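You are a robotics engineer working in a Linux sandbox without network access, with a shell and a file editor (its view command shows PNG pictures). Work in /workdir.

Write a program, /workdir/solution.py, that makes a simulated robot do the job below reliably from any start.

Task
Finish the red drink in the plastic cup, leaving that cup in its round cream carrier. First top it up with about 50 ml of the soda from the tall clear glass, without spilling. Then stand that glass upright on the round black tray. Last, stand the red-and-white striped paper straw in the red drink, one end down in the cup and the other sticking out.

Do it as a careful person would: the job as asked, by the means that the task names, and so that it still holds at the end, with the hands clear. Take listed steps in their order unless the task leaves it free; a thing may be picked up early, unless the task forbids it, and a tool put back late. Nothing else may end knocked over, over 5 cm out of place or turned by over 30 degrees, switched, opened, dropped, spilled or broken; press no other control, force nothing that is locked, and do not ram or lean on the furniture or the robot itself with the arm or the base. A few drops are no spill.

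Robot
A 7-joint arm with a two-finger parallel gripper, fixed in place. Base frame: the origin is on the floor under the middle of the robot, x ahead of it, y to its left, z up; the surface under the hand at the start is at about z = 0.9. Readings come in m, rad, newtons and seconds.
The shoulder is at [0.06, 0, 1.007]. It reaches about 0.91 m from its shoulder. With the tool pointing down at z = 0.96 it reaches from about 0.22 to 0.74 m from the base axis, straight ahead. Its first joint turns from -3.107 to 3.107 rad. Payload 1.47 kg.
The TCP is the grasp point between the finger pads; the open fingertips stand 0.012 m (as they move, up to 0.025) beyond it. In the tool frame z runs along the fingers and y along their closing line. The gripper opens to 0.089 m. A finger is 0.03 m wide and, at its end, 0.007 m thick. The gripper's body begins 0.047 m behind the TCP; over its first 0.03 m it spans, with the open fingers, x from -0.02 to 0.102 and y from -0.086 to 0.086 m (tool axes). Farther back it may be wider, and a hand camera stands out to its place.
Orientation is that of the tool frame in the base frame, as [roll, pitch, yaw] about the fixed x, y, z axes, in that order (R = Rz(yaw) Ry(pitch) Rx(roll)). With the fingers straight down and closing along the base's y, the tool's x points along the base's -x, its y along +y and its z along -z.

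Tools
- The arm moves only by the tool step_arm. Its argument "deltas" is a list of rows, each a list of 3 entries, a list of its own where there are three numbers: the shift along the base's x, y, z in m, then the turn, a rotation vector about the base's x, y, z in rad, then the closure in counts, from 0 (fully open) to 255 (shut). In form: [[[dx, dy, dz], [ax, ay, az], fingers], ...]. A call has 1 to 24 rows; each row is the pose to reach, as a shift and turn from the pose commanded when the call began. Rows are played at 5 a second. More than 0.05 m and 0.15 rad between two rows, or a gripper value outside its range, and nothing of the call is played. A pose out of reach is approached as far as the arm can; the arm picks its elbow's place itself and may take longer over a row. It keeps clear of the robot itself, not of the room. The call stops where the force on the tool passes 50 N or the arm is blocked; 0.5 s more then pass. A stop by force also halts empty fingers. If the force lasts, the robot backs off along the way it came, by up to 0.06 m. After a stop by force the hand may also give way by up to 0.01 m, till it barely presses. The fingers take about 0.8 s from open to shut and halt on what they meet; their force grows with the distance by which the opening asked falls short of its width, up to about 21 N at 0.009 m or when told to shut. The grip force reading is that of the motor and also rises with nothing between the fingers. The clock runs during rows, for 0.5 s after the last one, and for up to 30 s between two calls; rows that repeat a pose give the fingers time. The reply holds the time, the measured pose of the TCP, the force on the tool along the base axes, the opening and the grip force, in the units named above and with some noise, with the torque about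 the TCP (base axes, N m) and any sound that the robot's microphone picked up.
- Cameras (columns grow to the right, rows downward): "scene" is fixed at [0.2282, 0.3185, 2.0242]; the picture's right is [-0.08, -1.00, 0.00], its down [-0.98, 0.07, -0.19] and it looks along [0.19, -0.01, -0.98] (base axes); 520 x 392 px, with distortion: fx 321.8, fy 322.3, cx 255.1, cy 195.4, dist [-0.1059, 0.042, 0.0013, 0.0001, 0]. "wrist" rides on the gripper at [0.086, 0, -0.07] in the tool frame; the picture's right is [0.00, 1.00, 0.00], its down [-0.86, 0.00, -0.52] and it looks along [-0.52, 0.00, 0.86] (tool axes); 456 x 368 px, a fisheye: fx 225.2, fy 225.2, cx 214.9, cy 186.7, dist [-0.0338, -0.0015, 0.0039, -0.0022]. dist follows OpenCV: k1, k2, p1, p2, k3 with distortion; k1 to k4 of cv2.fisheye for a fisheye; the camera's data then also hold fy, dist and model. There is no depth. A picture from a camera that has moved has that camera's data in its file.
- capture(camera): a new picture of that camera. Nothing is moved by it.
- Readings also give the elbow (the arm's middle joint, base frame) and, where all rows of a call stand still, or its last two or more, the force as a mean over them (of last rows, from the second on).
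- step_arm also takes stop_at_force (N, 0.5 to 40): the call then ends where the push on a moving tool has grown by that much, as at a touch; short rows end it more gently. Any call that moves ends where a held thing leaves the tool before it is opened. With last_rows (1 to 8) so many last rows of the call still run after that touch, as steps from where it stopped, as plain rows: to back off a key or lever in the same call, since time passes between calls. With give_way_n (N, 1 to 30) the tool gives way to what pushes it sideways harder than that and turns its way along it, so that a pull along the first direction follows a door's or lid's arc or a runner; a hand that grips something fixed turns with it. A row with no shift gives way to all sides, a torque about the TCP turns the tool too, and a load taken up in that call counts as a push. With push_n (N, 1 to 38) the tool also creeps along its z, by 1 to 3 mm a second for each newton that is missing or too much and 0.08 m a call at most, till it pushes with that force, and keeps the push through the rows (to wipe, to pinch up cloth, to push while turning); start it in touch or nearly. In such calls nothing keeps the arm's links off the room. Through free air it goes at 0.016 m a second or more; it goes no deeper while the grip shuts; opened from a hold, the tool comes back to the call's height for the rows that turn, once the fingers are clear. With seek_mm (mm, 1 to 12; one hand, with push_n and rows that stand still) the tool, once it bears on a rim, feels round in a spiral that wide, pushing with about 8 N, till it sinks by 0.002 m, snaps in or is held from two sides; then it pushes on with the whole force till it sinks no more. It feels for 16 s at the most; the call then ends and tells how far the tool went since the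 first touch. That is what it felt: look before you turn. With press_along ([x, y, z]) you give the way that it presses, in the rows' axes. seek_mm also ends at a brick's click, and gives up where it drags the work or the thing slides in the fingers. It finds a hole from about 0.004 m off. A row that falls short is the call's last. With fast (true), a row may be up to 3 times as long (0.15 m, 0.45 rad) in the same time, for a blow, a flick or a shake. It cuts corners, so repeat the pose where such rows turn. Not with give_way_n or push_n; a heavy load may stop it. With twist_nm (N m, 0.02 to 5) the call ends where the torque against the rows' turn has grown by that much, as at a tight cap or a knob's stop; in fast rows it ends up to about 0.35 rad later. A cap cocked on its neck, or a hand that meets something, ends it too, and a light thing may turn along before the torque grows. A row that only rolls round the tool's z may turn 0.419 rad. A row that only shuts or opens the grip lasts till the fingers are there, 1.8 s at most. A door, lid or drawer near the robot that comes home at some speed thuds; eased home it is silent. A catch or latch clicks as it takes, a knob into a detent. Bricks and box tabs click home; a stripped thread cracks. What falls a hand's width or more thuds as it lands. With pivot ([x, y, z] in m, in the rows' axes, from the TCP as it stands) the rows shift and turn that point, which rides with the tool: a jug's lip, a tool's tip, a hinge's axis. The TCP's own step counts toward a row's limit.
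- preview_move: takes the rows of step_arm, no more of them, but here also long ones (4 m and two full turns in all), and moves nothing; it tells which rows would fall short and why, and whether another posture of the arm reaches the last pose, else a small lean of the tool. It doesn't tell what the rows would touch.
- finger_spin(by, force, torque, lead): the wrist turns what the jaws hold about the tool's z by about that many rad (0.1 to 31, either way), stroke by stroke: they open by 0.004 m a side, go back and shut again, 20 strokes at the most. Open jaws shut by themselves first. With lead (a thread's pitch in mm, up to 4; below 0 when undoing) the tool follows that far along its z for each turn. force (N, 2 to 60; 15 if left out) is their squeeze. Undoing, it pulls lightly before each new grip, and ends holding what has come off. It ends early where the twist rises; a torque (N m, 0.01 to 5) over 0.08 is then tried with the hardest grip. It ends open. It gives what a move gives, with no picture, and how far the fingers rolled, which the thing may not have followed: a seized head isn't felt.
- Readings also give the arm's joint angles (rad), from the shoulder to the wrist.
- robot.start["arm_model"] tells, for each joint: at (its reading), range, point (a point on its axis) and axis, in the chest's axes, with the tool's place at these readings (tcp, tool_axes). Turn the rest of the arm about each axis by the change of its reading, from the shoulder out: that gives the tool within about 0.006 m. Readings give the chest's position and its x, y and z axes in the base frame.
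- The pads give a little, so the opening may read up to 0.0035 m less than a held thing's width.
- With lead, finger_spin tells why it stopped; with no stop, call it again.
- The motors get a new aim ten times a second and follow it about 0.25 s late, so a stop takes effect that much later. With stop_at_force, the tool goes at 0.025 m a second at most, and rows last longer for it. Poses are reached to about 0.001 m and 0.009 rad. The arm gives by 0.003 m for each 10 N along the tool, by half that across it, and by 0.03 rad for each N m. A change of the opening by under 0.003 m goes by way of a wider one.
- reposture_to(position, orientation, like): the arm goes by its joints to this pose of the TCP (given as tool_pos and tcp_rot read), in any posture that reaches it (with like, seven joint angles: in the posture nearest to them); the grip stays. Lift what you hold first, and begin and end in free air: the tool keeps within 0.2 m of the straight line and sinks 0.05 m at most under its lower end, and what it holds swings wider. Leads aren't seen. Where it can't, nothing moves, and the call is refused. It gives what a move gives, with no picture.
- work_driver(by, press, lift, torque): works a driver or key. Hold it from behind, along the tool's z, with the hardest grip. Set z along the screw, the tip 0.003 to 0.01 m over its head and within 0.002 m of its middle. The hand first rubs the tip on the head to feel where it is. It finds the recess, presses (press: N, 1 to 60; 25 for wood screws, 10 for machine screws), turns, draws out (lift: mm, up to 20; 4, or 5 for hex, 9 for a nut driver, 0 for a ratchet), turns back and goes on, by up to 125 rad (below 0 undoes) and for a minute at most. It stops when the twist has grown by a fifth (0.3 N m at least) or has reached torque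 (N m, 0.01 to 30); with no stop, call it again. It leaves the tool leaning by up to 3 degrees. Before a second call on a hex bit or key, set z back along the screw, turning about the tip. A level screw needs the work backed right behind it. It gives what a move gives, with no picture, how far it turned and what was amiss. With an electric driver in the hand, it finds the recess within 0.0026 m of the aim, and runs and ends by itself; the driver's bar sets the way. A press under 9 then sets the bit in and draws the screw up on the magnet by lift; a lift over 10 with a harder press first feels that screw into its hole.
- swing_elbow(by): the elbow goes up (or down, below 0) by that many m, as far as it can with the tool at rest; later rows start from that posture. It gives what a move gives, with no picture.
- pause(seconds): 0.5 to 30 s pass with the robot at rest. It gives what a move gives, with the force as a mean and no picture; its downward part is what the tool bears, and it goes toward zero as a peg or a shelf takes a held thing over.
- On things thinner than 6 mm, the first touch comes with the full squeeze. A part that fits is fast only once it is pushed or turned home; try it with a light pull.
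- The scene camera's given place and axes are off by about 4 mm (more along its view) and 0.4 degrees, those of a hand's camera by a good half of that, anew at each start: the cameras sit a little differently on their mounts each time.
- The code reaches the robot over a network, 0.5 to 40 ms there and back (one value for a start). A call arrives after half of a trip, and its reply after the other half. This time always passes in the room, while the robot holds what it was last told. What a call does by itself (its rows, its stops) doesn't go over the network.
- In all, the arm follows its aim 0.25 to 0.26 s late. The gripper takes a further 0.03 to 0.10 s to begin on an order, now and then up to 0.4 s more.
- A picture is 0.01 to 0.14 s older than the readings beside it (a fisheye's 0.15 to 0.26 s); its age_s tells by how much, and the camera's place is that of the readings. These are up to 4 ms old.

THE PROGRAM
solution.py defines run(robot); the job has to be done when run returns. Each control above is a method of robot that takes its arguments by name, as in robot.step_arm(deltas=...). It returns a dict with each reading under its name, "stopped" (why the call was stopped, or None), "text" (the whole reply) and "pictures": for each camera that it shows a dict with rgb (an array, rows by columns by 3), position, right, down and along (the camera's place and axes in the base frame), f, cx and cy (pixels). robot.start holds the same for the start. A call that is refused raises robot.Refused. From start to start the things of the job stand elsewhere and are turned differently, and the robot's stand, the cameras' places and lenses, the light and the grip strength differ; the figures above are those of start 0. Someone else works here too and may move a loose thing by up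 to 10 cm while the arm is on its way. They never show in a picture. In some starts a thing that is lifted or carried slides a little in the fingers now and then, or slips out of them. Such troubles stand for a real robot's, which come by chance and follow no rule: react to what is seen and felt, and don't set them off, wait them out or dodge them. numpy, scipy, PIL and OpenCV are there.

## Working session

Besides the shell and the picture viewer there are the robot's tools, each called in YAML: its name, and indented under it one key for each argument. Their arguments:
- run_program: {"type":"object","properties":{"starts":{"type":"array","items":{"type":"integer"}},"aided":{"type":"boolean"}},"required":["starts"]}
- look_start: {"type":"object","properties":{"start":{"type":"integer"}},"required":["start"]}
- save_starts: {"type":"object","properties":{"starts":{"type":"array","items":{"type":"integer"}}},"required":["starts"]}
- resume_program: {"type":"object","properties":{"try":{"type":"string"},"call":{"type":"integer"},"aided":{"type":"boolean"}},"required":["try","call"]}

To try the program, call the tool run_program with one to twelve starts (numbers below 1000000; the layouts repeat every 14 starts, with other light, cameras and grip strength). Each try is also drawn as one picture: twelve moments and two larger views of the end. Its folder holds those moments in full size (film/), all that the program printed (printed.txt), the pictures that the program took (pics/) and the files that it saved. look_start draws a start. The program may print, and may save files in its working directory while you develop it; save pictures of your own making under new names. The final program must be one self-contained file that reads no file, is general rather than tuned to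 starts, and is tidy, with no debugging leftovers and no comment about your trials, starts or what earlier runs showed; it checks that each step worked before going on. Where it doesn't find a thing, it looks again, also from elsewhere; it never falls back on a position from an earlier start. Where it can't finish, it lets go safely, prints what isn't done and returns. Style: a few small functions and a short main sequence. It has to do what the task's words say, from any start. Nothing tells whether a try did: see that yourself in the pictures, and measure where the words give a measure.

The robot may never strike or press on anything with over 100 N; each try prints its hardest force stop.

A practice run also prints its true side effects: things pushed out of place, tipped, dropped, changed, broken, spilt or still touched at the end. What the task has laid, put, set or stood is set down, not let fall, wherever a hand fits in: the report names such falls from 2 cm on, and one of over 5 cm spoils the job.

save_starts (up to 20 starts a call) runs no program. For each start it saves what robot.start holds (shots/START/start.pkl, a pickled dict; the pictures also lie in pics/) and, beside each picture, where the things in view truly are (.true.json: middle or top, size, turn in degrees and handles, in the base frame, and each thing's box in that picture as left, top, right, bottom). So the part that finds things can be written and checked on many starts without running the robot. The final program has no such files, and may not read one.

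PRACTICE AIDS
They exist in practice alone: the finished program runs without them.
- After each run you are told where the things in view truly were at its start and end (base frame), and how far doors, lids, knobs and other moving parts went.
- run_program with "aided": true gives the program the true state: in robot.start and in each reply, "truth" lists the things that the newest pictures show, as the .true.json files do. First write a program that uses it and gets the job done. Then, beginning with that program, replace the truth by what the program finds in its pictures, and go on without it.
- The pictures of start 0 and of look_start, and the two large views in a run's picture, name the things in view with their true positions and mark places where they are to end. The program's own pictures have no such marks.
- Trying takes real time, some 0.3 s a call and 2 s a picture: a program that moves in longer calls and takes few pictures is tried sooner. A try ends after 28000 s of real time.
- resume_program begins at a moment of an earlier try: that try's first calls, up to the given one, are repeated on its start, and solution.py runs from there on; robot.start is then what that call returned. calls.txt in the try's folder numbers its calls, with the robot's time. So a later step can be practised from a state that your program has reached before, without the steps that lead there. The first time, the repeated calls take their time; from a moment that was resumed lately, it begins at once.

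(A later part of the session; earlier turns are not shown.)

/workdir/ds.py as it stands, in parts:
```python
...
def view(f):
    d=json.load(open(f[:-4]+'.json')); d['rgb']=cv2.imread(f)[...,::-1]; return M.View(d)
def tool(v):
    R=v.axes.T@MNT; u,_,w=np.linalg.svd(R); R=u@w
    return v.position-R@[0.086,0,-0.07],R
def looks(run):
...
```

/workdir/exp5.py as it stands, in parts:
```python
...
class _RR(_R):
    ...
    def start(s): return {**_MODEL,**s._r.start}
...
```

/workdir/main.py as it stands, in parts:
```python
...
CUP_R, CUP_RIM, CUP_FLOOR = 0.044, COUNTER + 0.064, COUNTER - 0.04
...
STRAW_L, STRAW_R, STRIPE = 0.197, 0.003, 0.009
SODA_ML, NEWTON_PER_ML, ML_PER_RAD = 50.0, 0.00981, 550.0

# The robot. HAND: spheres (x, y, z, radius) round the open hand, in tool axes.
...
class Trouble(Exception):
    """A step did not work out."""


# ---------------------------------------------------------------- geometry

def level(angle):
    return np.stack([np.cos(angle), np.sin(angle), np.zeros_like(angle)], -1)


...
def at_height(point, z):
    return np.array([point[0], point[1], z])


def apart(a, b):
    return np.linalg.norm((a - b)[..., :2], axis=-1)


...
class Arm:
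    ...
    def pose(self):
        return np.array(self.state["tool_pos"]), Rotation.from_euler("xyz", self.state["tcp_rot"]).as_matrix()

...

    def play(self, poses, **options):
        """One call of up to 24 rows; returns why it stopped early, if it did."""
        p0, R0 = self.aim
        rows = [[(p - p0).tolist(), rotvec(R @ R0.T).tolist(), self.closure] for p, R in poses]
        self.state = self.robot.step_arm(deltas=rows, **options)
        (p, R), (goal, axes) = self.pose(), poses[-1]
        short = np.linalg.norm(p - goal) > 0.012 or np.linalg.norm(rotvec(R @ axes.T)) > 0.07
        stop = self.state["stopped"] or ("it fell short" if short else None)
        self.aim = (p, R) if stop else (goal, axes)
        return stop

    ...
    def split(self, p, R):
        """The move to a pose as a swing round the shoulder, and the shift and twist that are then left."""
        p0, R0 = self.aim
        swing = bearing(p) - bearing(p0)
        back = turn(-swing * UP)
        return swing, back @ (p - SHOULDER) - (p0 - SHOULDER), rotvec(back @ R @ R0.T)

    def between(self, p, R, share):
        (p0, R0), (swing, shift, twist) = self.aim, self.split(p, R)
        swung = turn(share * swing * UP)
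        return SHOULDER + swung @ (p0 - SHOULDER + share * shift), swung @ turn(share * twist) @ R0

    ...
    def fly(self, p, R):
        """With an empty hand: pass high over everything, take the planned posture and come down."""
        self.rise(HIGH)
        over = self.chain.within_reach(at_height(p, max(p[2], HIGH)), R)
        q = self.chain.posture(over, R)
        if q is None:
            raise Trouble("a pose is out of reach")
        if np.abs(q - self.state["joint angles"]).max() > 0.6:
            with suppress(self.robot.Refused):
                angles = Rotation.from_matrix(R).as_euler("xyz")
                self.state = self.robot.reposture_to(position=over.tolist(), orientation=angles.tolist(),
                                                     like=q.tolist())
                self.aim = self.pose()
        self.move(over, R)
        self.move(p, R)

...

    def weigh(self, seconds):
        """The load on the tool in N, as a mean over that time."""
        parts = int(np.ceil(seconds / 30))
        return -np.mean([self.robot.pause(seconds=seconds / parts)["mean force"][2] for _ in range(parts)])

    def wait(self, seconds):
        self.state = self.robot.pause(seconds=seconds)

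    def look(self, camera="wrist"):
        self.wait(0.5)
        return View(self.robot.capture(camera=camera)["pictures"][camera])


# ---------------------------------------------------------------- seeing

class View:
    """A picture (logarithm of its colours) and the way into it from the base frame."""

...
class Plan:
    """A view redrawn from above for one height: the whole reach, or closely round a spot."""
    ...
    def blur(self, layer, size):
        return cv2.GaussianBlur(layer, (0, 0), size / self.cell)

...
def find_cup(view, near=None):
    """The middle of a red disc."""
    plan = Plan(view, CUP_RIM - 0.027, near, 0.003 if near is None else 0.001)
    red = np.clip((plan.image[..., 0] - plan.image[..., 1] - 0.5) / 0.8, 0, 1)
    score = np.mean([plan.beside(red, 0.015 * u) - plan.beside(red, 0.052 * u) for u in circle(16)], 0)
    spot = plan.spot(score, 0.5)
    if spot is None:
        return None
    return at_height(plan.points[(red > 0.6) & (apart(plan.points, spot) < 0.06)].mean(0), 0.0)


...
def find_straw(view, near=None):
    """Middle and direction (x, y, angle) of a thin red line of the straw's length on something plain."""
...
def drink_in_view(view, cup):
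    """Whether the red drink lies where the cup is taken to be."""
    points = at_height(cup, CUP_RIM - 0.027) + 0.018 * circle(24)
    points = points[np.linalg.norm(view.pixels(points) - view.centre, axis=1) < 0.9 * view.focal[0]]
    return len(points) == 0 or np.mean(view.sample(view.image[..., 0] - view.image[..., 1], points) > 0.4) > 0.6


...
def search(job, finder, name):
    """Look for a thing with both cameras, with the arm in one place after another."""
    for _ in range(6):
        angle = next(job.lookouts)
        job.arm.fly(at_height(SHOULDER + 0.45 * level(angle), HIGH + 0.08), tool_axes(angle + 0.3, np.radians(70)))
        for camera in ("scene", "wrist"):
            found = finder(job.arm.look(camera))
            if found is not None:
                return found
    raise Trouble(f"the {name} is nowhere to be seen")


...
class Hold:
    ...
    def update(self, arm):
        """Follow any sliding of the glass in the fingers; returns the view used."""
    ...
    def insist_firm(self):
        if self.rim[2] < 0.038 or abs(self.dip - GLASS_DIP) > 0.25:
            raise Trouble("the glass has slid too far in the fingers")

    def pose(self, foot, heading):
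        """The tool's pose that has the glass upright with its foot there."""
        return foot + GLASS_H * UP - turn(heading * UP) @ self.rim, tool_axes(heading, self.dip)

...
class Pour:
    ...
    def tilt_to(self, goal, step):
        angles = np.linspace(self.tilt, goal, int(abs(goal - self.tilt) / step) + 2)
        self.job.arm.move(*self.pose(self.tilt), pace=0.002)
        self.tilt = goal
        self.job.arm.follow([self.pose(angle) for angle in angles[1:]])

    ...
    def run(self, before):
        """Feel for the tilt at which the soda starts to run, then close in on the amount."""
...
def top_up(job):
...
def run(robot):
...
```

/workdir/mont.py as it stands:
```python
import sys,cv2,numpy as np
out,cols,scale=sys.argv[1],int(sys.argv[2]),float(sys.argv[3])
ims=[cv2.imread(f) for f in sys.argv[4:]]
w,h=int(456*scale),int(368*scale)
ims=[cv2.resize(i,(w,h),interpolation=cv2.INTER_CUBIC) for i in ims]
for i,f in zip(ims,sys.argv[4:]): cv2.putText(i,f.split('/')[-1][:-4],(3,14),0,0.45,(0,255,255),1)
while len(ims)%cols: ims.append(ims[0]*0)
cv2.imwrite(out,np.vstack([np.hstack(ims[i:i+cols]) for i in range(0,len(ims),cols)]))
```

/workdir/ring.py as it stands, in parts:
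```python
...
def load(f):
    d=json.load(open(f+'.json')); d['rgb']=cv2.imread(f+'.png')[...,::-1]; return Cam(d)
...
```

```bash
cd /workdir; sed -n 660,960p main.py
```

```text
            arm.feel(arm.way(at_height(p, arm.aim[0][2]), R)[1:], 2.5)
        hold.update(arm)
    raise Trouble("the glass cannot be brought to its place")


def set_glass_down(job, spot, floor):
    """Stand the held glass at a spot and draw the hand away; tells whether it stays upright."""
    arm, hold = job.arm, job.hold
    heading = stand_heading(job, spot, job.side)[0]
    carry_glass(job, spot, heading)
    arm.move(*hold.pose(at_height(spot, floor + 0.015), heading), pace=0.008)
    if not arm.touch_down(0.04):
        raise Trouble("the glass finds nothing to stand on")
    arm.grip(OPENING)
    job.hold, job.glass = None, spot
    arm.shift(0.55 * stand_off(heading))
    return glass_stands(job, *arm.aim, floor, 0.045)


class Pour:
    """Tilts the held glass over the cup and tells by its weight how much has run out."""

    def __init__(self, job):
        self.job, self.heading, self.tilt = job, pour_heading(job, job.side)[0], 0.0

    def pose(self, tilt):
        return self.job.hold.pour_pose(self.job.cup, self.heading, self.job.side, tilt)

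    def tilt_to(self, goal, step):
        angles = np.linspace(self.tilt, goal, int(abs(goal - self.tilt) / step) + 2)
        self.job.arm.move(*self.pose(self.tilt), pace=0.002)
        self.tilt = goal
        self.job.arm.follow([self.pose(angle) for angle in angles[1:]])

    def tilt_on(self, by):
        """Tilt a little more, too slowly to slosh, if the glass still sits well."""
        self.job.hold.update(self.job.arm)
        self.job.hold.insist_firm()
        if self.tilt > 1.6:
            raise Trouble("no more soda comes out")
        self.tilt_to(self.tilt + by, 0.004)

    def poured(self, seconds):
        return (self.job.full_weight - self.job.arm.weigh(seconds)) / NEWTON_PER_ML

    def run(self, before):
        """Feel for the tilt at which the soda starts to run, then close in on the amount."""
        self.job.hold.update(self.job.arm)
        self.job.hold.insist_firm()
        self.tilt_to(np.radians(55), 0.05)
        if not drink_in_view(self.job.hold.update(self.job.arm), self.job.cup):
            raise Trouble("the cup is not under the glass")
        enough = min(before + 12, SODA_ML - 5)
        while self.poured(6) < enough or self.poured(20) < enough:
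            self.tilt_on(np.radians(2.5 if before < 10 else 1.0))
        while (missing := SODA_ML - self.poured(90)) > 5:
            self.tilt_on((missing - 1 if missing > 12 else 4) / ML_PER_RAD)
            self.job.arm.wait(6)


def top_up(job):
    arm = job.arm
    job.cup = look_closely(job, find_cup, job.cup, "cup")
    take_glass(job)
    pour = Pour(job)
    carry_glass(job, pour.pose(0)[0], pour.heading)
    arm.move(*pour.pose(0), pace=0.01)
    if job.full_weight is None:
        job.full_weight, poured = arm.weigh(120), 0.0
    else:
        poured = pour.poured(90)
    if poured < SODA_ML - 7:
        try:
            pour.run(poured)
        finally:
            pour.tilt_to(0.0, 0.05)
        job.hold.update(arm)
        poured = pour.poured(60)
    print(f"about {poured:.0f} ml of soda poured")
    if poured < SODA_ML - 11:
        raise Trouble("too little soda has come out")


def glass_to_tray(job):
    arm = job.arm
    if job.hold is None:
        take_glass(job)
    for _ in range(4):
        seen = find_tray(arm.look("scene"))
        job.tray = job.tray if seen is None else seen
        if apart(arm.aim[0], job.tray) < 0.03:
            break
        carry_glass(job, job.tray, stand_heading(job, job.tray, job.side)[0])
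    if not set_glass_down(job, job.tray, TRAY_FLOOR):
        raise Trouble("the glass is not seen upright on the tray")


# ---------------------------------------------------------------- the straw

def lying_pose(middle, heading, angle=0.0, stub=STRAW_STUB):
    """The tool's pose that has the straw level, its middle there and its stub toward the heading."""
    R = tool_axes(heading, np.pi / 2 + angle)
    return middle + (STRAW_L / 2 - stub) * level(heading) - STRAW_DEPTH * R[:, 2], R


def upright_pose(spot, heading, lean=0.0, angle=0.0, stub=STRAW_STUB):
    """The pose with level fingers that has the straw upright on a spot, or leaning across it to the near side."""
    R = turn(-np.sign(wrap(heading - bearing(spot))) * lean * level(heading)) @ tool_axes(heading, max(angle, 0.0))
    along = np.cos(angle) * R[:, 0] - np.sin(angle) * R[:, 2]
    return spot - 0.04 * at_height(along, 0.0) + (STRAW_L - stub) * along - STRAW_DEPTH * R[:, 2], R


def clear_spot(job):
    """Free counter between the cup and the tray, within easy reach."""
    spot = job.cup + (job.tray - job.cup) / 3
    return at_height(SHOULDER + min(apart(spot, SHOULDER), 0.56) * level(bearing(spot)), COUNTER + STRAW_R)


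def plan_pinch(job, middle):
    """Heading and angle for a pinch near an end of the straw, with the fingers as upright as the reach allows."""
    ends = sorted(job.straw[2] + np.array([0, np.pi]), key=lambda h: abs(wrap(h - bearing(middle))))
    ends = [h for h in ends if apart(middle + STRAW_L / 2 * level(h), job.cup) > CUP_R + 0.02]
    for obstacles in (["cup", "glass", "tray"], ["cup", "glass"]):
        for angle in np.radians([0, 15, -15, 30, -30]):
            poses = lambda h: [lying_pose(middle + lift * UP, h, angle) for lift in (0, 0.04)]
            heading, room = job.choose(poses, ends, obstacles, NARROW_HAND)
            if room > 0.1:
                return heading, angle
    raise Trouble("there is no room for the hand at the straw")


def check_pinch(job):
    """Measure how the straw sits in the fingers, and insist that it sits square."""
    arm = job.arm
    fit = fit_straw(arm.look(), *arm.pose())
    if not 0.003 < arm.width() < 0.01:
        raise Trouble("the straw is not in the fingers")
    if fit:
        job.pinch = fit[1], max(fit[2], 0.01)
    if not fit or abs(job.pinch[0]) > np.radians(11) or abs(job.pinch[1] - STRAW_STUB) > 0.022:
        raise Trouble("the straw does not sit square in the fingers")


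def hover_over_straw(job):
    """Bring the half-open fingers over the straw near an end; returns the straw's angle to them."""
    arm = job.arm
    job.straw = look_closely(job, find_straw, job.straw, "straw")
    middle = at_height(job.straw, COUNTER + STRAW_R)
    heading, angle = plan_pinch(job, middle)
    p, R = lying_pose(middle, heading, angle)
    arm.grip(0.03)
    arm.fly(p + 0.04 * UP, R)
    for _ in range(3):
        fit = fit_straw(arm.look(), p, R)
        if fit is None:
            break
        side, angle, stub = fit
        p = p + side * R[:, 1] + (stub - STRAW_STUB) * level(heading)
        arm.move(p + 0.04 * UP, R, pace=0.015)
        if abs(stub - STRAW_STUB) < 0.015:
            return angle
    raise Trouble("the straw has been moved")


def take_straw(job):
    arm, angle = job.arm, hover_over_straw(job)
    if arm.touch_down(0.055):
        arm.shift(0.001 * UP)
    arm.grip(0.001)
    job.pinch, job.straw_taken = (angle, STRAW_STUB), True
    arm.shift(0.04 * UP, pace=0.01)
    check_pinch(job)


def carry_straw(job, middle, heading):
    """Carry the straw level and low, so that it falls softly if it slips, but over all that is in the way."""
    arm = job.arm
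    p, R = lying_pose(middle, heading, *job.pinch)
    height = max(job.highest_on_way(p, R, 0.19, ["glass"]), CUP_RIM) + 0.055
    arm.rise(height)
    halfway = at_height(arm.between(p, R, 0.5)[0], height)
    half_turned = tool_axes(bearing(halfway) + (slant(*arm.aim) + slant(p, R)) / 2, np.pi / 2 + job.pinch[0])
    arm.move(arm.chain.within_reach(halfway, half_turned), half_turned)
    arm.move(at_height(p, height), R)


def lay_straw_down(job):
    """Lay the held straw on free counter, where it can be pinched afresh."""
    arm, middle = job.arm, clear_spot(job)
    if arm.aim[1][2, 2] > -0.4:
        arm.rise(CUP_RIM + STRAW_L)
        arm.move(at_height(middle, arm.aim[0][2]), arm.aim[1])
    poses = lambda h: [lying_pose(middle + 0.035 * UP, h, *job.pinch)]
    heading = job.choose(poses, slants(middle, 1, -1), ["cup", "glass", "tray"], NARROW_HAND)[0]
    carry_straw(job, middle, heading)
    arm.move(*poses(heading)[0])
    arm.touch_down(0.05)
    arm.grip(0.03)
    job.straw = middle


def bring_straw(job, heading):
    """Raise the straw upright over free counter, then bring it over the cup."""
    spot = clear_spot(job)
    first_heading = heading + bearing(spot) - bearing(job.cup)
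    carry_straw(job, spot, first_heading)
    for place, h in ((spot, first_heading), (job.cup, heading)):
        check_pinch(job)
        job.arm.move(*upright_pose(at_height(place, CUP_RIM + 0.02), h, 0.0, *job.pinch), pace=0.02)
    check_pinch(job)


def stand_straw(job, heading):
    """Lower the straw to the cup's bottom, lean it to the rim and let go."""
    arm, end = job.arm, at_height(job.cup, CUP_FLOOR + 0.02)
    p, R = upright_pose(end, heading, 0.0, *job.pinch)
    arm.move(p, R, pace=0.012)
    if not arm.touch_down(0.035):
        raise Trouble("the straw does not find the bottom of the cup")
    end = end + arm.aim[0] - p + 0.003 * UP
    arm.follow([upright_pose(end, heading, lean, *job.pinch) for lean in np.linspace(0, STRAW_LEAN, 18)])
    arm.grip(0.04)
    job.pinch, job.straw = None, job.cup
    arm.shift(-0.06 * arm.aim[1][:, 2])


def straw_stands(job, heading):
    """Look at the cup from close by, then lift the hand clear."""
    arm, R = job.arm, tool_axes(heading, np.radians(18))
    p = at_height(job.cup - 0.03 * level(bearing(job.cup)) - 0.08 * level(heading), COUNTER + 0.18)
    arm.rise(HIGH)
    arm.grip(OPENING)
    arm.fly(arm.chain.within_reach(p, R), R)
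    view = arm.look()
    arm.rise(HIGH)
    return straw_in_cup(view, job.cup)


def straw_to_cup(job):
    job.cup = look_closely(job, find_cup, job.cup, "cup")
    poses = lambda h: [upright_pose(at_height(job.cup, z), h, lean)
                       for z, lean in ((CUP_RIM + 0.02, 0.0), (CUP_FLOOR, STRAW_LEAN))]
    heading = job.choose(poses, slants(job.cup, 1, -1), ["tray", "glass"])[0]
    if job.straw_taken and straw_stands(job, heading):
        return
    take_straw(job)
    bring_straw(job, heading)
    stand_straw(job, heading)
    if not straw_stands(job, heading):
        raise Trouble("the straw does not stand in the cup")


# ---------------------------------------------------------------- the sequence

def let_go(job):
    """Set down whatever is in the hand, and lift the hand clear."""
    arm = job.arm
    if job.hold and arm.width() > 0.05:
        set_glass_down(job, job.glass, COUNTER)
    elif job.pinch and arm.width() > 0.003:
        lay_straw_down(job)
    elif job.pinch:
        job.straw = arm.aim[0]
    job.hold = job.pinch = None
    arm.grip(OPENING if arm.width() > 0.045 else 0.03)
    arm.rise(HIGH)
    arm.grip(OPENING)


def attempt(job, step, tries=20):
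    """Do a step, starting it afresh with an empty hand after trouble; tells whether it worked."""
    for _ in range(tries):
        try:
            step(job)
            return True
        except (Trouble, job.arm.robot.Refused) as trouble:
            print(f"{step.__name__}: {trouble}")
            if step is not let_go and not attempt(job, let_go, 4):
                break
    return False


def run(robot):
    job = Job(robot)
    steps = [(survey, "find the things"), (top_up, "top up the drink"),
             (glass_to_tray, "stand the glass on the tray"), (straw_to_cup, "stand the straw in the drink")]
    for i, (step, _) in enumerate(steps):
        if not attempt(job, step):
            print("not done:", "; ".join(what for _, what in steps[i:]))
            return
    print("done")
```

```bash
cd /workdir; cat runs/018_start107/printed.txt | head -30; grep -n -i -E "broke|refus" runs/018_start107/calls.txt | head; wc -l runs/018_start1*/calls.txt; sed -n 60,110p runs/018_start107/calls.txt | cut -c1-200; cat dbg.py
```

```text
top_up: the controller broke the call off; the robot may have moved
about 47 ml of soda poured
straw_to_cup: the straw does not stand in the cup
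straw_to_cup: the straw does not sit square in the fingers
straw_to_cup: the straw does not stand in the cup
straw_to_cup: there is no room for the hand at the straw
straw_to_cup: there is no room for the hand at the straw
straw_to_cup: there is no room for the hand at the straw
straw_to_cup: there is no room for the hand at the straw
straw_to_cup: there is no room for the hand at the straw
straw_to_cup: there is no room for the hand at the straw
straw_to_cup: there is no room for the hand at the straw
straw_to_cup: there is no room for the hand at the straw
straw_to_cup: there is no room for the hand at the straw
straw_to_cup: there is no room for the hand at the straw
straw_to_cup: there is no room for the hand at the straw
straw_to_cup: there is no room for the hand at the straw
straw_to_cup: there is no room for the hand at the straw
straw_to_cup: there is no room for the hand at the straw
straw_to_cup: there is no room for the hand at the straw
straw_to_cup: there is no room for the hand at the straw
straw_to_cup: there is no room for the hand at the straw
not done: stand the straw in the drink
   261 runs/018_start100/calls.txt
  1021 runs/018_start101/calls.txt
   991 runs/018_start102/calls.txt
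   268 runs/018_start103/calls.txt
   203 runs/018_start104/calls.txt
   214 runs/018_start105/calls.txt
   213 runs/018_start106/calls.txt
   742 runs/018_start107/calls.txt
   975 runs/018_start108/calls.txt
   233 runs/018_start109/calls.txt
   201 runs/018_start110/calls.txt
   194 runs/018_start111/calls.txt
  5516 total
60 205.6 s capture
61 209.7 s step_arm
62 216.2 s pause
63 217.2 s pause
64 217.2 s capture
65 221.4 s step_arm
66 227.9 s pause
67 228.9 s pause
68 228.9 s capture
69 233.2 s step_arm
70 239.8 s pause
71 240.8 s pause
72 240.8 s capture
73 244.5 s step_arm
74 251.0 s pause
75 252.0 s pause
76 252.0 s capture
77 255.6 s step_arm
78 262.1 s pause
79 263.1 s pause
80 263.1 s capture
81 266.9 s step_arm
82 273.4 s pause
83 274.4 s pause
84 274.4 s capture
85 278.1 s step_arm
86 284.6 s pause
87 285.6 s pause
88 285.6 s capture
89 289.4 s step_arm
90 296.0 s pause
91 320.8 s step_arm
92 321.9 s step_arm
93 324.8 s step_arm
94 325.8 s pause
95 325.8 s capture
96 328.1 s step_arm
97 332.1 s step_arm
98 333.4 s step_arm
99 336.7 s step_arm
100 337.7 s pause
101 337.8 s capture
102 340.3 s step_arm
103 342.8 s step_arm
104 343.7 s step_arm
105 345.6 s reposture_to
106 346.3 s step_arm
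107 347.3 s pause
108 347.3 s capture
109 351.0 s step_arm
110 352.0 s pause


# ======== dev hooks
np.set_printoptions(precision=3,suppress=True,linewidth=200)
import sys as _sys
_T={}
def _who(n=2):
    f=_sys._getframe(n); names=[]
    while f and f.f_code.co_name!='run':
        if f.f_code.co_name not in ('follow','move','shift','play','_play','<genexpr>','<lambda>','_look','_w'): names.append(f.f_code.co_name)
        f=f.f_back
    return '/'.join(names[:2][::-1])
_p=Arm.play
def _play(self,poses,**o):
    r=_p(self,poses,**o); s=self.state
    F=np.array(s['ft_force'])
    if r or np.abs(F[:2]).max()>2 or F[2]>2 or F[2]<-6: print(' !play',s['time'],_who(),r,'F',F,'p',s['tool_pos'],'w',s['grip_width'])
    return r
Arm.play=_play
class _R:
    def __init__(s,r): s._r=r; s.n=0
    def __getattr__(s,k):
        a=getattr(s._r,k)
        if k in('start','Refused'): return a
        def f(**kw):
            s.n+=1; r=a(**kw)
            if k=='capture':
                _T.clear(); _T.update({t['name']:t for t in r.get('truth',[])})
            if k=='reposture_to': print(' repost',r['time'],np.array(r['joint angles']),'like',np.array(kw['like']),r['stopped'])
            return r
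        return f
_l=Arm.look
def _look(self,camera='wrist'):
    v=_l(self,camera); s=self.state
    tt=' '.join(f"{n[-5:]}{_T[n]['centre']}t{_T[n]['tilt']}" for n in ('tall glass','paper straw') if n in _T)
    print(f" look#{self.robot.n} {s['time']} {_who()} {camera} p{s['tool_pos']} q{np.round(s['joint angles'],1)} w{s['grip_width']} {tt}")
    return v
Arm.look=_look
def _wrapf(name):
    f=globals()[name]
    def _w(*a,**k):
        _best[0]=9; r=f(*a,**k); print('   ',name,'->',r,('sc %.2f'%-_best[0]) if name=='fit_rim' else ''); return r
    globals()[name]=_w
_mz=minimize
_best=[9]
def minimize(*a,**k):
    r=_mz(*a,**k); _best[0]=min(_best[0],r.fun); return r
for _n in ('drink_in_view','find_cup','find_glass','find_tray','find_straw','fit_rim','stripes','fit_straw','plan_pinch'): _wrapf(_n)
_wg=Arm.weigh
def _weigh(self,t):
    r=_wg(self,t); print(f'    weigh {t} {r:.3f}'); return r
Arm.weigh=_weigh
_run=run
def run(robot):
    import io,contextlib
    buf=io.StringIO()
    try:
        with contextlib.redirect_stdout(buf): _run(_R(robot))
    finally:
        open('log.txt','w').write(buf.getvalue())
        print('\n'.join(l[:150] for l in buf.getvalue().split('\n') if l and l[0]!=' '))
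```

```bash
cd /workdir; python mont.py /tmp/m.png 3 1 runs/018_start102/pics/274_wrist.png runs/018_start101/pics/350_wrist.png runs/018_start108/pics/300_wrist.png; cat ds.py; cat exp8.py
```

```text
"""dev: iterate over the looks of a run: (who, View, picture path, log line, following lines)"""
import glob,json,re,cv2,numpy as np
import main as M
MNT=np.array([[0,1,0],[-0.8562,0,-0.5166],[-0.5166,0,0.8562]])
def view(f):
    d=json.load(open(f[:-4]+'.json')); d['rgb']=cv2.imread(f)[...,::-1]; return M.View(d)
def tool(v):
    R=v.axes.T@MNT; u,_,w=np.linalg.svd(R); R=u@w
    return v.position-R@[0.086,0,-0.07],R
def looks(run):
    pics=sorted(f for f in glob.glob(run+'/pics/*.png') if '/000_' not in f)
    L=open(run+'/log.txt').read().split('\n'); k=0
    for i,l in enumerate(L):
        if l.startswith(' look#'):
            m=re.search(r'(glass|straw)\[(.*?)\]t(\d+)',l)
            nxt=[]
            for x in L[i+1:]:
                if not x.startswith('    '): break
                nxt.append(x)
            yield dict(who=l.split()[2],f=pics[k],line=l,next=nxt,truth=np.array(eval('['+m[2]+']')) if m else None,tilt=int(m[3]) if m else None,
                       p=np.array(eval(re.search(r' p(\[.*?\])',l)[1])))
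            k+=1


# ======== experiment: slow pour only
def _cupsnap(job,tag):
    job.arm.robot.capture(camera='wrist'); k=_T.get('red cup',{}); g=_T.get('tall glass',{})
    print('    SNAP #%d %s t%.1f'%(job.arm.robot.n,tag,job.arm.state['time']),k.get('centre'),k.get('yaw'),k.get('tilt'),'glass',g.get('tilt'))
def _quick(job):
    arm=job.arm; take_glass(job); pour=Pour(job); carry_glass(job,pour.pose(0)[0],pour.heading); arm.move(*pour.pose(0),pace=0.01)
    job.hold.update(arm); job.hold.insist_firm(); pour.tilt_to(np.radians(55),0.05); job.hold.update(arm); job.hold.insist_firm()
    try:
        pour.tilt_to(np.radians(70),0.01); job.hold.update(arm); pour.tilt_to(np.radians(72.5),RATE)
        for a in np.linspace(72.5,78.3,NS+1)[1:]:
            pour.tilt_to(np.radians(a),RATE); _cupsnap(job,'%.1f'%a)
        arm.wait(10); _cupsnap(job,'+10')
    finally: pour.tilt_to(0.0,0.05)
    _cupsnap(job,'up')
def _run(robot):
    job=Job(robot); arm=job.arm; attempt(job,survey); job.cup=look_closely(job,find_cup,job.cup,'cup')
    attempt(job,_quick,3)
RATE,NS=0.0004,16
```

View /tmp/m.png

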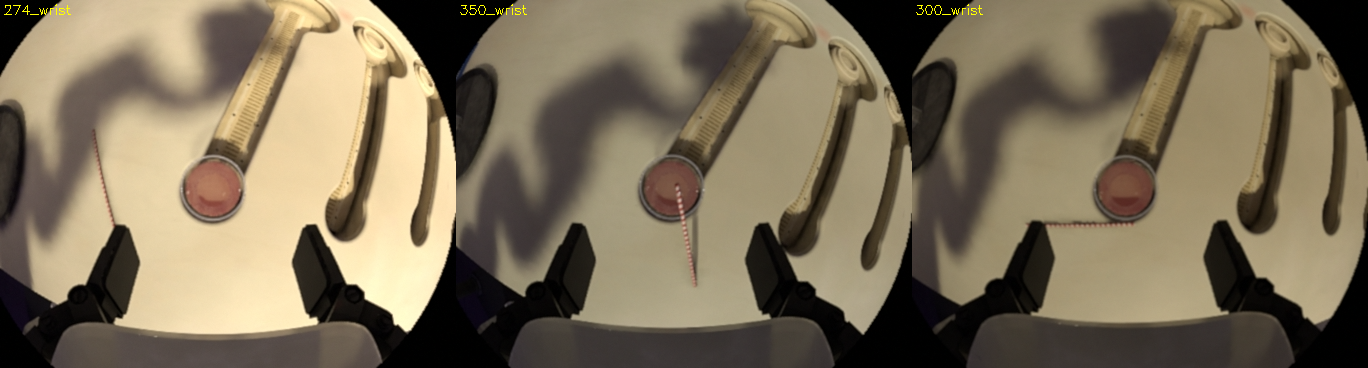

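```bash
cd /workdir; ls runs/018_start107 runs/018_start107/pics | head -80; sed -n 88,93p runs/018_start107/calls.txt; head -5 runs/018_start107/calls.txt; grep -h "weigh 120" runs/0*/log.txt | awk '{print $3}' | sort | tr '\n' ' '
```

```text
runs/018_start107:
calls.txt
film
film.png
pics
printed.txt
solution.py

runs/018_start107/pics:
000_scene.json
000_scene.png
000_wrist.json
000_wrist.png
002_scene.json
002_scene.png
007_wrist.json
007_wrist.png
012_wrist.json
012_wrist.png
018_wrist.json
018_wrist.png
022_wrist.json
022_wrist.png
025_wrist.json
025_wrist.png
029_wrist.json
029_wrist.png
032_wrist.json
032_wrist.png
037_wrist.json
037_wrist.png
040_wrist.json
040_wrist.png
045_wrist.json
045_wrist.png
049_wrist.json
049_wrist.png
053_wrist.json
053_wrist.png
057_wrist.json
057_wrist.png
068_wrist.json
068_wrist.png
071_wrist.json
071_wrist.png
075_wrist.json
075_wrist.png
080_wrist.json
080_wrist.png
085_wrist.json
085_wrist.png
090_wrist.json
090_wrist.png
094_wrist.json
094_wrist.png
099_wrist.json
099_wrist.png
104_wrist.json
104_wrist.png
108_wrist.json
108_wrist.png
118_wrist.json
118_wrist.png
125_wrist.json
125_wrist.png
132_wrist.json
132_wrist.png
136_wrist.json
136_wrist.png
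141_wrist.json
141_wrist.png
144_wrist.json
144_wrist.png
147_wrist.json
147_wrist.png
150_wrist.json
150_wrist.png
153_wrist.json
153_wrist.png
158_wrist.json
88 285.6 s capture
89 289.4 s step_arm
90 296.0 s pause
91 320.8 s step_arm
92 321.9 s step_arm
93 324.8 s step_arm
1 1.1 s pause
2 1.1 s capture
3 10.3 s reposture_to
4 11.0 s step_arm
5 12.0 s pause
3.300 3.312 3.987 3.995 4.002 4.008 4.008 4.010 4.012 4.013 4.013 4.022 4.022 4.025 4.025 4.035 4.040 4.040 
```

```bash
cd /workdir; grep -H "weigh 120" runs/0*/log.txt | awk '{print $1,$4}' ; for f in $(grep -l "weigh 120 3.3" runs/0*/log.txt); do echo == $f; grep -E "weigh|poured|top_up:" $f | head -30; done
```

```text
runs/010_start1/log.txt: 4.040
runs/010_start3/log.txt: 4.040
runs/010_start4/log.txt: 4.025
runs/010_start5/log.txt: 4.025
runs/010_start6/log.txt: 4.002
runs/011_start4/log.txt: 3.300
runs/011_start6/log.txt: 3.312
runs/014_start0/log.txt: 4.013
runs/014_start1/log.txt: 4.035
runs/014_start10/log.txt: 4.022
runs/014_start11/log.txt: 3.995
runs/014_start12/log.txt: 4.008
runs/014_start13/log.txt: 4.008
runs/014_start3/log.txt: 4.013
runs/014_start4/log.txt: 3.987
runs/014_start7/log.txt: 4.022
runs/014_start8/log.txt: 4.012
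runs/014_start9/log.txt: 4.010
== runs/011_start4/log.txt
    weigh 1 3.990
    weigh 240 4.025
    weigh 10 4.050
    weigh 90 4.013
    weigh 10 4.100
    weigh 90 4.003
    weigh 10 4.020
    weigh 90 3.997
    weigh 10 4.070
    weigh 90 4.000
    weigh 10 3.940
    weigh 90 4.027
    weigh 10 4.070
    weigh 90 4.040
    weigh 10 4.030
    weigh 90 4.033
    weigh 10 3.990
    weigh 90 3.983
    weigh 10 3.880
    weigh 90 3.913
    weigh 10 3.970
    weigh 90 3.943
    weigh 10 3.870
    weigh 90 3.823
    weigh 10 3.870
    weigh 90 3.860
    weigh 10 3.820
    weigh 90 3.737
    weigh 10 3.770
    weigh 90 3.753
== runs/011_start6/log.txt
    weigh 1 4.140
    weigh 240 4.014
    weigh 10 4.000
    weigh 90 4.027
    weigh 10 4.110
    weigh 90 4.043
    weigh 10 4.020
    weigh 90 3.997
    weigh 10 4.050
    weigh 90 4.027
    weigh 10 3.960
    weigh 90 4.033
    weigh 10 4.070
    weigh 90 4.013
    weigh 10 3.980
    weigh 90 4.027
    weigh 10 4.070
    weigh 90 4.027
    weigh 10 3.910
    weigh 90 3.920
    weigh 10 3.840
    weigh 90 3.790
    weigh 10 3.810
    weigh 90 3.827
    weigh 10 3.800
    weigh 90 3.780
    weigh 10 3.680
    weigh 90 3.747
    weigh 10 3.730
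    weigh 90 3.703
```

```bash
cd /workdir; cat > t27.py <<'E'
import glob,ds,numpy as np,main as M,cv2
fs=sorted(glob.glob('runs/018_start107/pics/*_wrist.png'),key=lambda f:int(f.split('/')[-1].split('_')[0]))
print(fs[-6:])
import subprocess
subprocess.run(['python','mont.py','/tmp/m.png','3','1']+fs[-3:])
for f in fs[-3:]:
    v=ds.view(f); p,R=ds.tool(v); near=M.at_height(p+0.05*M.level(np.arctan2(R[1,2],R[0,2])),0)
    print(f,p.round(3),M.find_cup(v,near),M.find_straw(v,near))
E
python t27.py
```

```text
['runs/018_start107/pics/764_wrist.png', 'runs/018_start107/pics/770_wrist.png', 'runs/018_start107/pics/775_wrist.png', 'runs/018_start107/pics/780_wrist.png', 'runs/018_start107/pics/786_wrist.png', 'runs/018_start107/pics/791_wrist.png']
runs/018_start107/pics/780_wrist.png [0.686 0.091 1.169] [0.70809267 0.13489618 0.        ] [ 0.6349145   0.09588829 -0.01671295]
runs/018_start107/pics/786_wrist.png [0.68  0.049 1.079] [0.70911158 0.13852035 0.        ] [0.6088795  0.12014315 0.28570088]
runs/018_start107/pics/791_wrist.png [0.564 0.057 1.17 ] [0.70877575 0.13659283 0.        ] [0.58595658 0.10041092 0.15680083]
```

View /tmp/m.png

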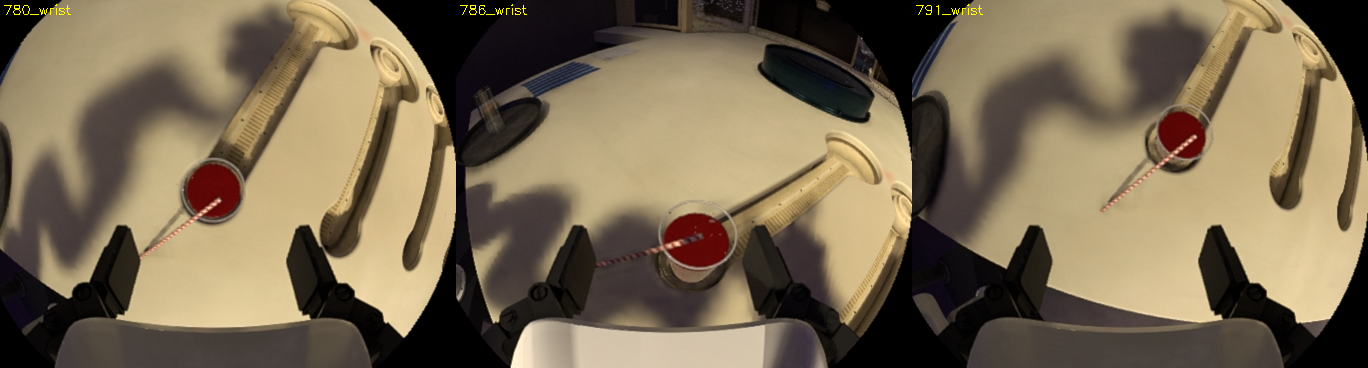

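```bash
cd /workdir; python - <<'E'
s=open('main.py').read()
def rep(a,b):
    global s
    assert s.count(a)==1,(a,s.count(a))
    s=s.replace(a,b)
rep('''SODA_ML, NEWTON_PER_ML, ML_PER_RAD = 50.0, 0.00981, 550.0
''','''SODA_ML, NEWTON_PER_ML = 50.0, 0.00981
# A glass of this weight (N) is full to the lip at this tilt; more tilt lets so many ml run out.
BRIM_WEIGHT, BRIM_TILT, ML_PER_RAD = 4.0, np.radians(73), 550.0
''')
rep('''    """A step did not work out."""

''','''    """A step did not work out."""


class Setback(Trouble):
    """Trouble that a fresh try is unlikely to cure."""

''')
rep('''    def play(self, poses, **options):
''','''    def order(self, control, **arguments):
        """Use a control of the robot; after a refusal, find out where the arm has got to."""
        try:
            self.state = control(**arguments)
        except self.robot.Refused:
            self.state = self.robot.pause(seconds=0.5)
            self.aim = self.pose()
            raise

    def play(self, poses, **options):
''')
rep('''        self.state = self.robot.step_arm(deltas=rows, **options)
''','''        self.order(self.robot.step_arm, deltas=rows, **options)
''')
rep('''                self.state = self.robot.reposture_to(position=over.tolist(), orientation=angles.tolist(),
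                                                     like=q.tolist())
''','''                self.order(self.robot.reposture_to, position=over.tolist(), orientation=angles.tolist(),
                           like=q.tolist())
''')
rep('''    def weigh(self, seconds):
        """The load on the tool in N, as a mean over that time."""
        parts = int(np.ceil(seconds / 30))
        return -np.mean([self.robot.pause(seconds=seconds / parts)["mean force"][2] for _ in range(parts)])

    def wait(self, seconds):
        self.state = self.robot.pause(seconds=seconds)
''','''    def wait(self, seconds):
        """Stand still, anew if the call is broken off; returns the mean load on the tool in N."""
        try:
            self.state = self.robot.pause(seconds=seconds)
        except self.robot.Refused:
            self.state = self.robot.pause(seconds=seconds)
        return -self.state["mean force"][2]

    def weigh(self, seconds):
        parts = int(np.ceil(seconds / 30))
        return np.mean([self.wait(seconds / parts) for _ in range(parts)])
''')
rep('''    """The middle of a red disc."""
    plan = Plan(view, CUP_RIM - 0.027, near, 0.003 if near is None else 0.001)
    red = np.clip((plan.image[..., 0] - plan.image[..., 1] - 0.5) / 0.8, 0, 1)
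    score''','''    """The middle of a red disc; from close by, a pink one will do."""
    plan = Plan(view, CUP_RIM - 0.027, near, 0.003 if near is None else 0.001)
    tint = plan.image[..., 0] - plan.image[..., 1]
    tint -= np.median(tint[plan.seen])
    full = 1.2 if near is None else np.clip(plan.blur(tint, 0.01)[plan.seen].max(), 0.2, 1.2)
    red = np.clip((tint / full - 0.33) / 0.67, 0, 1)
    score''')
a=s.index('    def tilt_on(self, by):'); b=s.index('def top_up(job):')
s=s[:a]+'''    def check_hold(self):
        view = self.job.hold.update(self.job.arm)
        self.job.hold.insist_firm()
        return view

    def tilt_on(self, ml):
        """Tilt on by as much as lets that amount run out, too slowly to slosh."""
        if self.tilt > 1.6:
            raise Setback("no more soda comes out")
        self.tilt_to(self.tilt + ml / ML_PER_RAD, 0.001)

    def poured(self, seconds):
        return (self.job.full_weight - self.job.arm.weigh(seconds)) / NEWTON_PER_ML

    def start_flow(self, before):
        """Creep up to the tilt at which the soda runs, so that it starts with drips that can settle."""
        self.check_hold()
        self.tilt_to(np.radians(55), 0.05)
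        if not drink_in_view(self.check_hold(), self.job.cup):
            raise Trouble("the cup is not under the glass")
        lacking = (BRIM_WEIGHT - self.job.full_weight) / NEWTON_PER_ML + before
        self.tilt_to(BRIM_TILT + (lacking - 20) / ML_PER_RAD, 0.005)
        enough = min(before + 12, SODA_ML - 5)
        for check in cycle((True, False, False, False)):
            if check:
                self.check_hold()
            if self.poured(12) > enough and self.poured(20) > enough:
                return
            self.tilt_on(2.3)

    def finish(self):
        """Pour what is missing in small portions, weighing with care in between."""
        while (missing := SODA_ML - self.poured(90)) > 5:
            amount = missing - 1 if missing > 12 else 4
            portions = int(np.ceil(amount / 8))
            for _ in range(portions):
                self.check_hold()
                self.tilt_on(amount / portions)
                self.job.arm.wait(7)


'''+s[b:]
rep('''            pour.run(poured)
''','''            pour.start_flow(poured)
            pour.finish()
''')
rep('''    raise Trouble(f"the {name} is nowhere to be seen")''','''    raise Setback(f"the {name} is nowhere to be seen")''')
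rep('''    raise Trouble("there is no room for the hand at the straw")''','''    raise Setback("there is no room for the hand at the straw")''')
rep('''        raise Trouble("the straw does not stand in the cup")''','''        raise Setback("the straw does not stand in the cup")''')
rep('''    for _ in range(tries):
        try:
            step(job)
            return True
        except (Trouble, job.arm.robot.Refused) as trouble:
            print(f"{step.__name__}: {trouble}")
''','''    while tries > 0:
        try:
            step(job)
            return True
        except (Trouble, job.arm.robot.Refused) as trouble:
            print(f"{step.__name__}: {trouble}")
            tries -= 7 if isinstance(trouble, Setback) else 1
''')
open('main.py','w').write(s)
E
cat > t28.py <<'E'
import glob,ds,numpy as np,main as M,main_v4 as O,pickle,json,re
# far looks
d=[]
for k in range(0,54):
    st=pickle.load(open(f'shots/{k}/start.pkl','rb')); pic=st['pictures']['scene']
    a,b=M.find_cup(M.View(pic)),O.find_cup(O.View(pic))
    d.append((k,None if a is None or b is None else round(1000*M.apart(a,b),1),a is None,b is None))
print([x for x in d if x[1] is None or x[1]>1])
d=[]
for run in sorted(glob.glob('runs/014_*')+glob.glob('runs/022_*')+glob.glob('runs/021_*')):
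    for L in ds.looks(run):
        if ' wrist ' in L['line'] and any('find_cup' in x for x in L['next']):
            v=ds.view(L['f']); near=np.array([float(x) for x in re.search(r'find_cup -> \[(.*?)\]',''.join(L['next']))[1].split()]) if 'find_cup -> [' in ''.join(L['next']) else M.at_height(L['p'],0)
            a,b=M.find_cup(v,near),O.find_cup(v,near)
            d.append(None if a is None or b is None else round(1000*M.apart(a,b),1))
print(d)
for f in ['runs/018_start102/pics/274_wrist.png','runs/018_start101/pics/350_wrist.png','runs/018_start108/pics/300_wrist.png']:
    v=ds.view(f); p,R=ds.tool(v); near=M.at_height(p+0.05*M.level(np.arctan2(R[1,2],R[0,2])),0)
    print(near.round(3),M.find_cup(v,near),O.find_cup(v,near))
E
time python t28.py; grep -n "mean force" -r runs/002*/printed.txt | head -3
```

```text
[]
[np.float64(0.0), np.float64(0.0), np.float64(0.1), np.float64(0.0), np.float64(0.0), np.float64(0.0), np.float64(0.0), np.float64(0.0), np.float64(0.0), np.float64(0.0), np.float64(0.1), np.float64(0.1), np.float64(0.1), np.float64(0.1), np.float64(0.0), np.float64(0.0), np.float64(0.1), np.float64(0.1), np.float64(0.1), np.float64(0.0), np.float64(0.1), np.float64(0.1), np.float64(0.1), np.float64(0.0), np.float64(0.0), np.float64(0.0), np.float64(0.0), np.float64(0.0), np.float64(0.0), np.float64(0.0), np.float64(0.0), np.float64(0.0), np.float64(0.1), np.float64(0.0), np.float64(0.0), np.float64(0.0), np.float64(0.0), np.float64(0.1), np.float64(0.1), np.float64(0.1), np.float64(0.0), np.float64(0.1), np.float64(0.0), np.float64(0.0), np.float64(0.0), np.float64(0.0), np.float64(0.0), np.float64(0.0), np.float64(0.1), np.float64(0.0), np.float64(0.1), np.float64(0.0), np.float64(0.0), np.float64(0.0), np.float64(0.0), np.float64(0.0), np.float64(0.0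), np.float64(0.0), np.float64(0.0), np.float64(0.0), np.float64(0.0), np.float64(0.0), np.float64(0.0), np.float64(0.0), np.float64(0.0), np.float64(0.0), np.float64(0.1), np.float64(0.0), np.float64(0.0), np.float64(0.1), np.float64(0.0), np.float64(0.0)]
[ 0.546 -0.411  0.   ] [ 0.54343251 -0.4100191   0.        ] None
[0.708 0.134 0.   ] [0.70845338 0.13313814 0.        ] None
[ 0.546 -0.46   0.   ] [ 0.54267958 -0.46413338  0.        ] None
17:mean force: [0.01, -0.01, 0.04]
25:dict_keys(['stopped', 'text', 'time', 'tool_pos', 'tcp_rot', 'ft_force', 'mean force', 'moment', 'grip_width', 'gripper_force', 'joint angles', 'elbow', 'chest position', 'chest axes', 'truth', 'pictures'])
30:mean force: [-0.1, -0.08, -0.09]
real	0m38.002s
user	0m44.133s
sys	0m6.565s
```

```bash
cd /workdir; sed -n 1,40p runs/002*/printed.txt | cut -c1-220; grep -n "pause" runs/002*/solution.py
```

```text
[{'name': 'tall glass', 'centre': [0.546, 0.437, 0.975], 'size': [0.064, 0.062, 0.15], 'yaw': -32.0, 'tilt': 0, 'foot_top_z': [0.9, 1.05]}, {'name': 'red cup', 'centre': [0.709, 0.204, 0.911], 'size': [0.088, 0.085, 0.10
['Refused', 'start']
1 1.6 [0.1, -0.6, -0.1] [0.01, -0.01, 0.01]
1 3.1 [-0.2, 0.2, 0.3] [-0.01, -0.02, 0.0]
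1 4.6 [0.3, 0.4, -0.6] [-0.01, 0.0, -0.01]
5 10.1 [-0.5, 1.0, 0.3] [0.04, -0.02, -0.02]
5 15.6 [-0.2, -0.5, 0.3] [-0.02, 0.01, 0.0]
5 21.2 [-1.0, -0.1, 0.2] [0.01, -0.01, 0.02]
30 51.7 [-0.1, 0.0, -0.6] [0.0, 0.0, -0.03]
30 82.2 [0.0, 0.1, 0.3] [-0.01, -0.01, -0.02]
30 112.7 [1.5, 0.6, -1.0] [0.0, 0.01, 0.0]
30 143.2 [0.1, 0.1, 0.2] [0.04, 0.0, 0.03]
time: 143.2
tool_pos: [0.2941, 0.1272, 1.2962]
tcp_rot: [3.141, 0.0, -3.142]
ft_force: [0.1, 0.1, 0.2]
mean force: [0.01, -0.01, 0.04]
moment: [0.04, 0.0, 0.03]
grip_width: 0.0887
gripper_force: 0.0
joint angles: [1.161, -0.433, -0.36, 1.4, -0.176, 2.143, -2.407]
elbow: [0.048, -0.0801, 1.2947]
chest position: [0.0002, 0.0001, 1.007]
chest axes: [[1.0, 0.0, 0.0], [0.0, 1.0, 0.0], [0.0, 0.0, 1.0]]
dict_keys(['stopped', 'text', 'time', 'tool_pos', 'tcp_rot', 'ft_force', 'mean force', 'moment', 'grip_width', 'gripper_force', 'joint angles', 'elbow', 'chest position', 'chest axes', 'truth', 'pictures'])
time: 148.6
tool_pos: [0.2941, 0.1272, 1.2962]
tcp_rot: [3.141, 0.0, -3.142]
ft_force: [0.2, -0.3, 0.3]
mean force: [-0.1, -0.08, -0.09]
moment: [0.01, 0.0, -0.01]
grip_width: 0.0887
gripper_force: 0.2
joint angles: [1.161, -0.433, -0.36, 1.4, -0.176, 2.143, -2.407]
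elbow: [0.048, -0.0801, 1.2947]
joints allow a turn about the tool's z of: [6.283, -1.571]
chest position: [0.0002, 0.0001, 1.007]
chest axes: [[1.0, 0.0, 0.0], [0.0, 1.0, 0.0], [0.0, 0.0, 1.0]]
dict_keys(['stopped', 'text', 'time', 'tool_pos', 'tcp_rot', 'ft_force', 'mean force', 'moment', 'grip_width', 'gripper_force', 'joint angles', 'elbow', "joints allow a turn about the tool's z of", 'chest position', 'che
time: 150.1
6:        r=robot.pause(seconds=s)
```

```bash
cd /workdir; python - <<'E'
s=open('main.py').read()
a=s.index('    def wait(self, seconds):'); b=s.index('    def look(self, camera')
s=s[:a]+'''    def wait(self, seconds):
        """Stand still for that time, anew if the call is broken off."""
        try:
            self.state = self.robot.pause(seconds=seconds)
        except self.robot.Refused:
            self.state = self.robot.pause(seconds=seconds)
        return self.state

    def weigh(self, seconds):
        """The load on the tool in N, as a mean over that time."""
        parts = int(np.ceil(seconds / 30))
        return -np.mean([self.wait(seconds / parts)["mean force"][2] for _ in range(parts)])

'''+s[b:]
open('main.py','w').write(s)
E
python -m pyflakes main.py 2>/dev/null; python -c "import main"; cp main.py main_v5.py; cp main.py solution.py; diff main_v4.py main.py | head -220
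```

```text
17c17,19
< SODA_ML, NEWTON_PER_ML, ML_PER_RAD = 50.0, 0.00981, 550.0
---
> SODA_ML, NEWTON_PER_ML = 50.0, 0.00981
> # A glass of this weight (N) is full to the lip at this tilt; more tilt lets so many ml run out.
> BRIM_WEIGHT, BRIM_TILT, ML_PER_RAD = 4.0, np.radians(73), 550.0
41a44,47
> class Setback(Trouble):
>     """Trouble that a fresh try is unlikely to cure."""
> 
> 
163a170,178
>     def order(self, control, **arguments):
>         """Use a control of the robot; after a refusal, find out where the arm has got to."""
>         try:
>             self.state = control(**arguments)
>         except self.robot.Refused:
>             self.state = self.robot.pause(seconds=0.5)
>             self.aim = self.pose()
>             raise
> 
168c183
<         self.state = self.robot.step_arm(deltas=rows, **options)
---
>         self.order(self.robot.step_arm, deltas=rows, **options)
221,222c236,237
<                 self.state = self.robot.reposture_to(position=over.tolist(), orientation=angles.tolist(),
<                                                      like=q.tolist())
---
>                 self.order(self.robot.reposture_to, position=over.tolist(), orientation=angles.tolist(),
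>                            like=q.tolist())
238a254,261
>     def wait(self, seconds):
>         """Stand still for that time, anew if the call is broken off."""
>         try:
>             self.state = self.robot.pause(seconds=seconds)
>         except self.robot.Refused:
>             self.state = self.robot.pause(seconds=seconds)
>         return self.state
> 
242,245c265
<         return -np.mean([self.robot.pause(seconds=seconds / parts)["mean force"][2] for _ in range(parts)])
< 
<     def wait(self, seconds):
<         self.state = self.robot.pause(seconds=seconds)
---
>         return -np.mean([self.wait(seconds / parts)["mean force"][2] for _ in range(parts)])
318c338
<     """The middle of a red disc."""
---
>     """The middle of a red disc; from close by, a pink one will do."""
320c340,343
<     red = np.clip((plan.image[..., 0] - plan.image[..., 1] - 0.5) / 0.8, 0, 1)
---
>     tint = plan.image[..., 0] - plan.image[..., 1]
>     tint -= np.median(tint[plan.seen])
>     full = 1.2 if near is None else np.clip(plan.blur(tint, 0.01)[plan.seen].max(), 0.2, 1.2)
>     red = np.clip((tint / full - 0.33) / 0.67, 0, 1)
501c524
<     raise Trouble(f"the {name} is nowhere to be seen")
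---
>     raise Setback(f"the {name} is nowhere to be seen")
694,696c717,718
<     def tilt_on(self, by):
<         """Tilt a little more, too slowly to slosh, if the glass still sits well."""
<         self.job.hold.update(self.job.arm)
---
>     def check_hold(self):
>         view = self.job.hold.update(self.job.arm)
697a720,723
>         return view
> 
>     def tilt_on(self, ml):
>         """Tilt on by as much as lets that amount run out, too slowly to slosh."""
699,700c725,726
<             raise Trouble("no more soda comes out")
<         self.tilt_to(self.tilt + by, 0.004)
---
>             raise Setback("no more soda comes out")
>         self.tilt_to(self.tilt + ml / ML_PER_RAD, 0.001)
705,708c731,733
<     def run(self, before):
<         """Feel for the tilt at which the soda starts to run, then close in on the amount."""
<         self.job.hold.update(self.job.arm)
<         self.job.hold.insist_firm()
---
>     def start_flow(self, before):
>         """Creep up to the tilt at which the soda runs, so that it starts with drips that can settle."""
>         self.check_hold()
710c735
<         if not drink_in_view(self.job.hold.update(self.job.arm), self.job.cup):
---
>         if not drink_in_view(self.check_hold(), self.job.cup):
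711a737,738
>         lacking = (BRIM_WEIGHT - self.job.full_weight) / NEWTON_PER_ML + before
>         self.tilt_to(BRIM_TILT + (lacking - 20) / ML_PER_RAD, 0.005)
713,714c740,748
<         while self.poured(6) < enough or self.poured(20) < enough:
<             self.tilt_on(np.radians(2.5 if before < 10 else 1.0))
---
>         for check in cycle((True, False, False, False)):
>             if check:
>                 self.check_hold()
>             if self.poured(12) > enough and self.poured(20) > enough:
>                 return
>             self.tilt_on(2.3)
> 
>     def finish(self):
>         """Pour what is missing in small portions, weighing with care in between."""
716,717c750,755
<             self.tilt_on((missing - 1 if missing > 12 else 4) / ML_PER_RAD)
<             self.job.arm.wait(6)
---
>             amount = missing - 1 if missing > 12 else 4
>             portions = int(np.ceil(amount / 8))
>             for _ in range(portions):
>                 self.check_hold()
>                 self.tilt_on(amount / portions)
>                 self.job.arm.wait(7)
733c771,772
<             pour.run(poured)
---
>             pour.start_flow(poured)
>             pour.finish()
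788c827
<     raise Trouble("there is no room for the hand at the straw")
---
>     raise Setback("there is no room for the hand at the straw")
909c948
<         raise Trouble("the straw does not stand in the cup")
---
>         raise Setback("the straw does not stand in the cup")
931c970
<     for _ in range(tries):
---
>     while tries > 0:
936a976
>             tries -= 7 if isinstance(trouble, Setback) else 1
```

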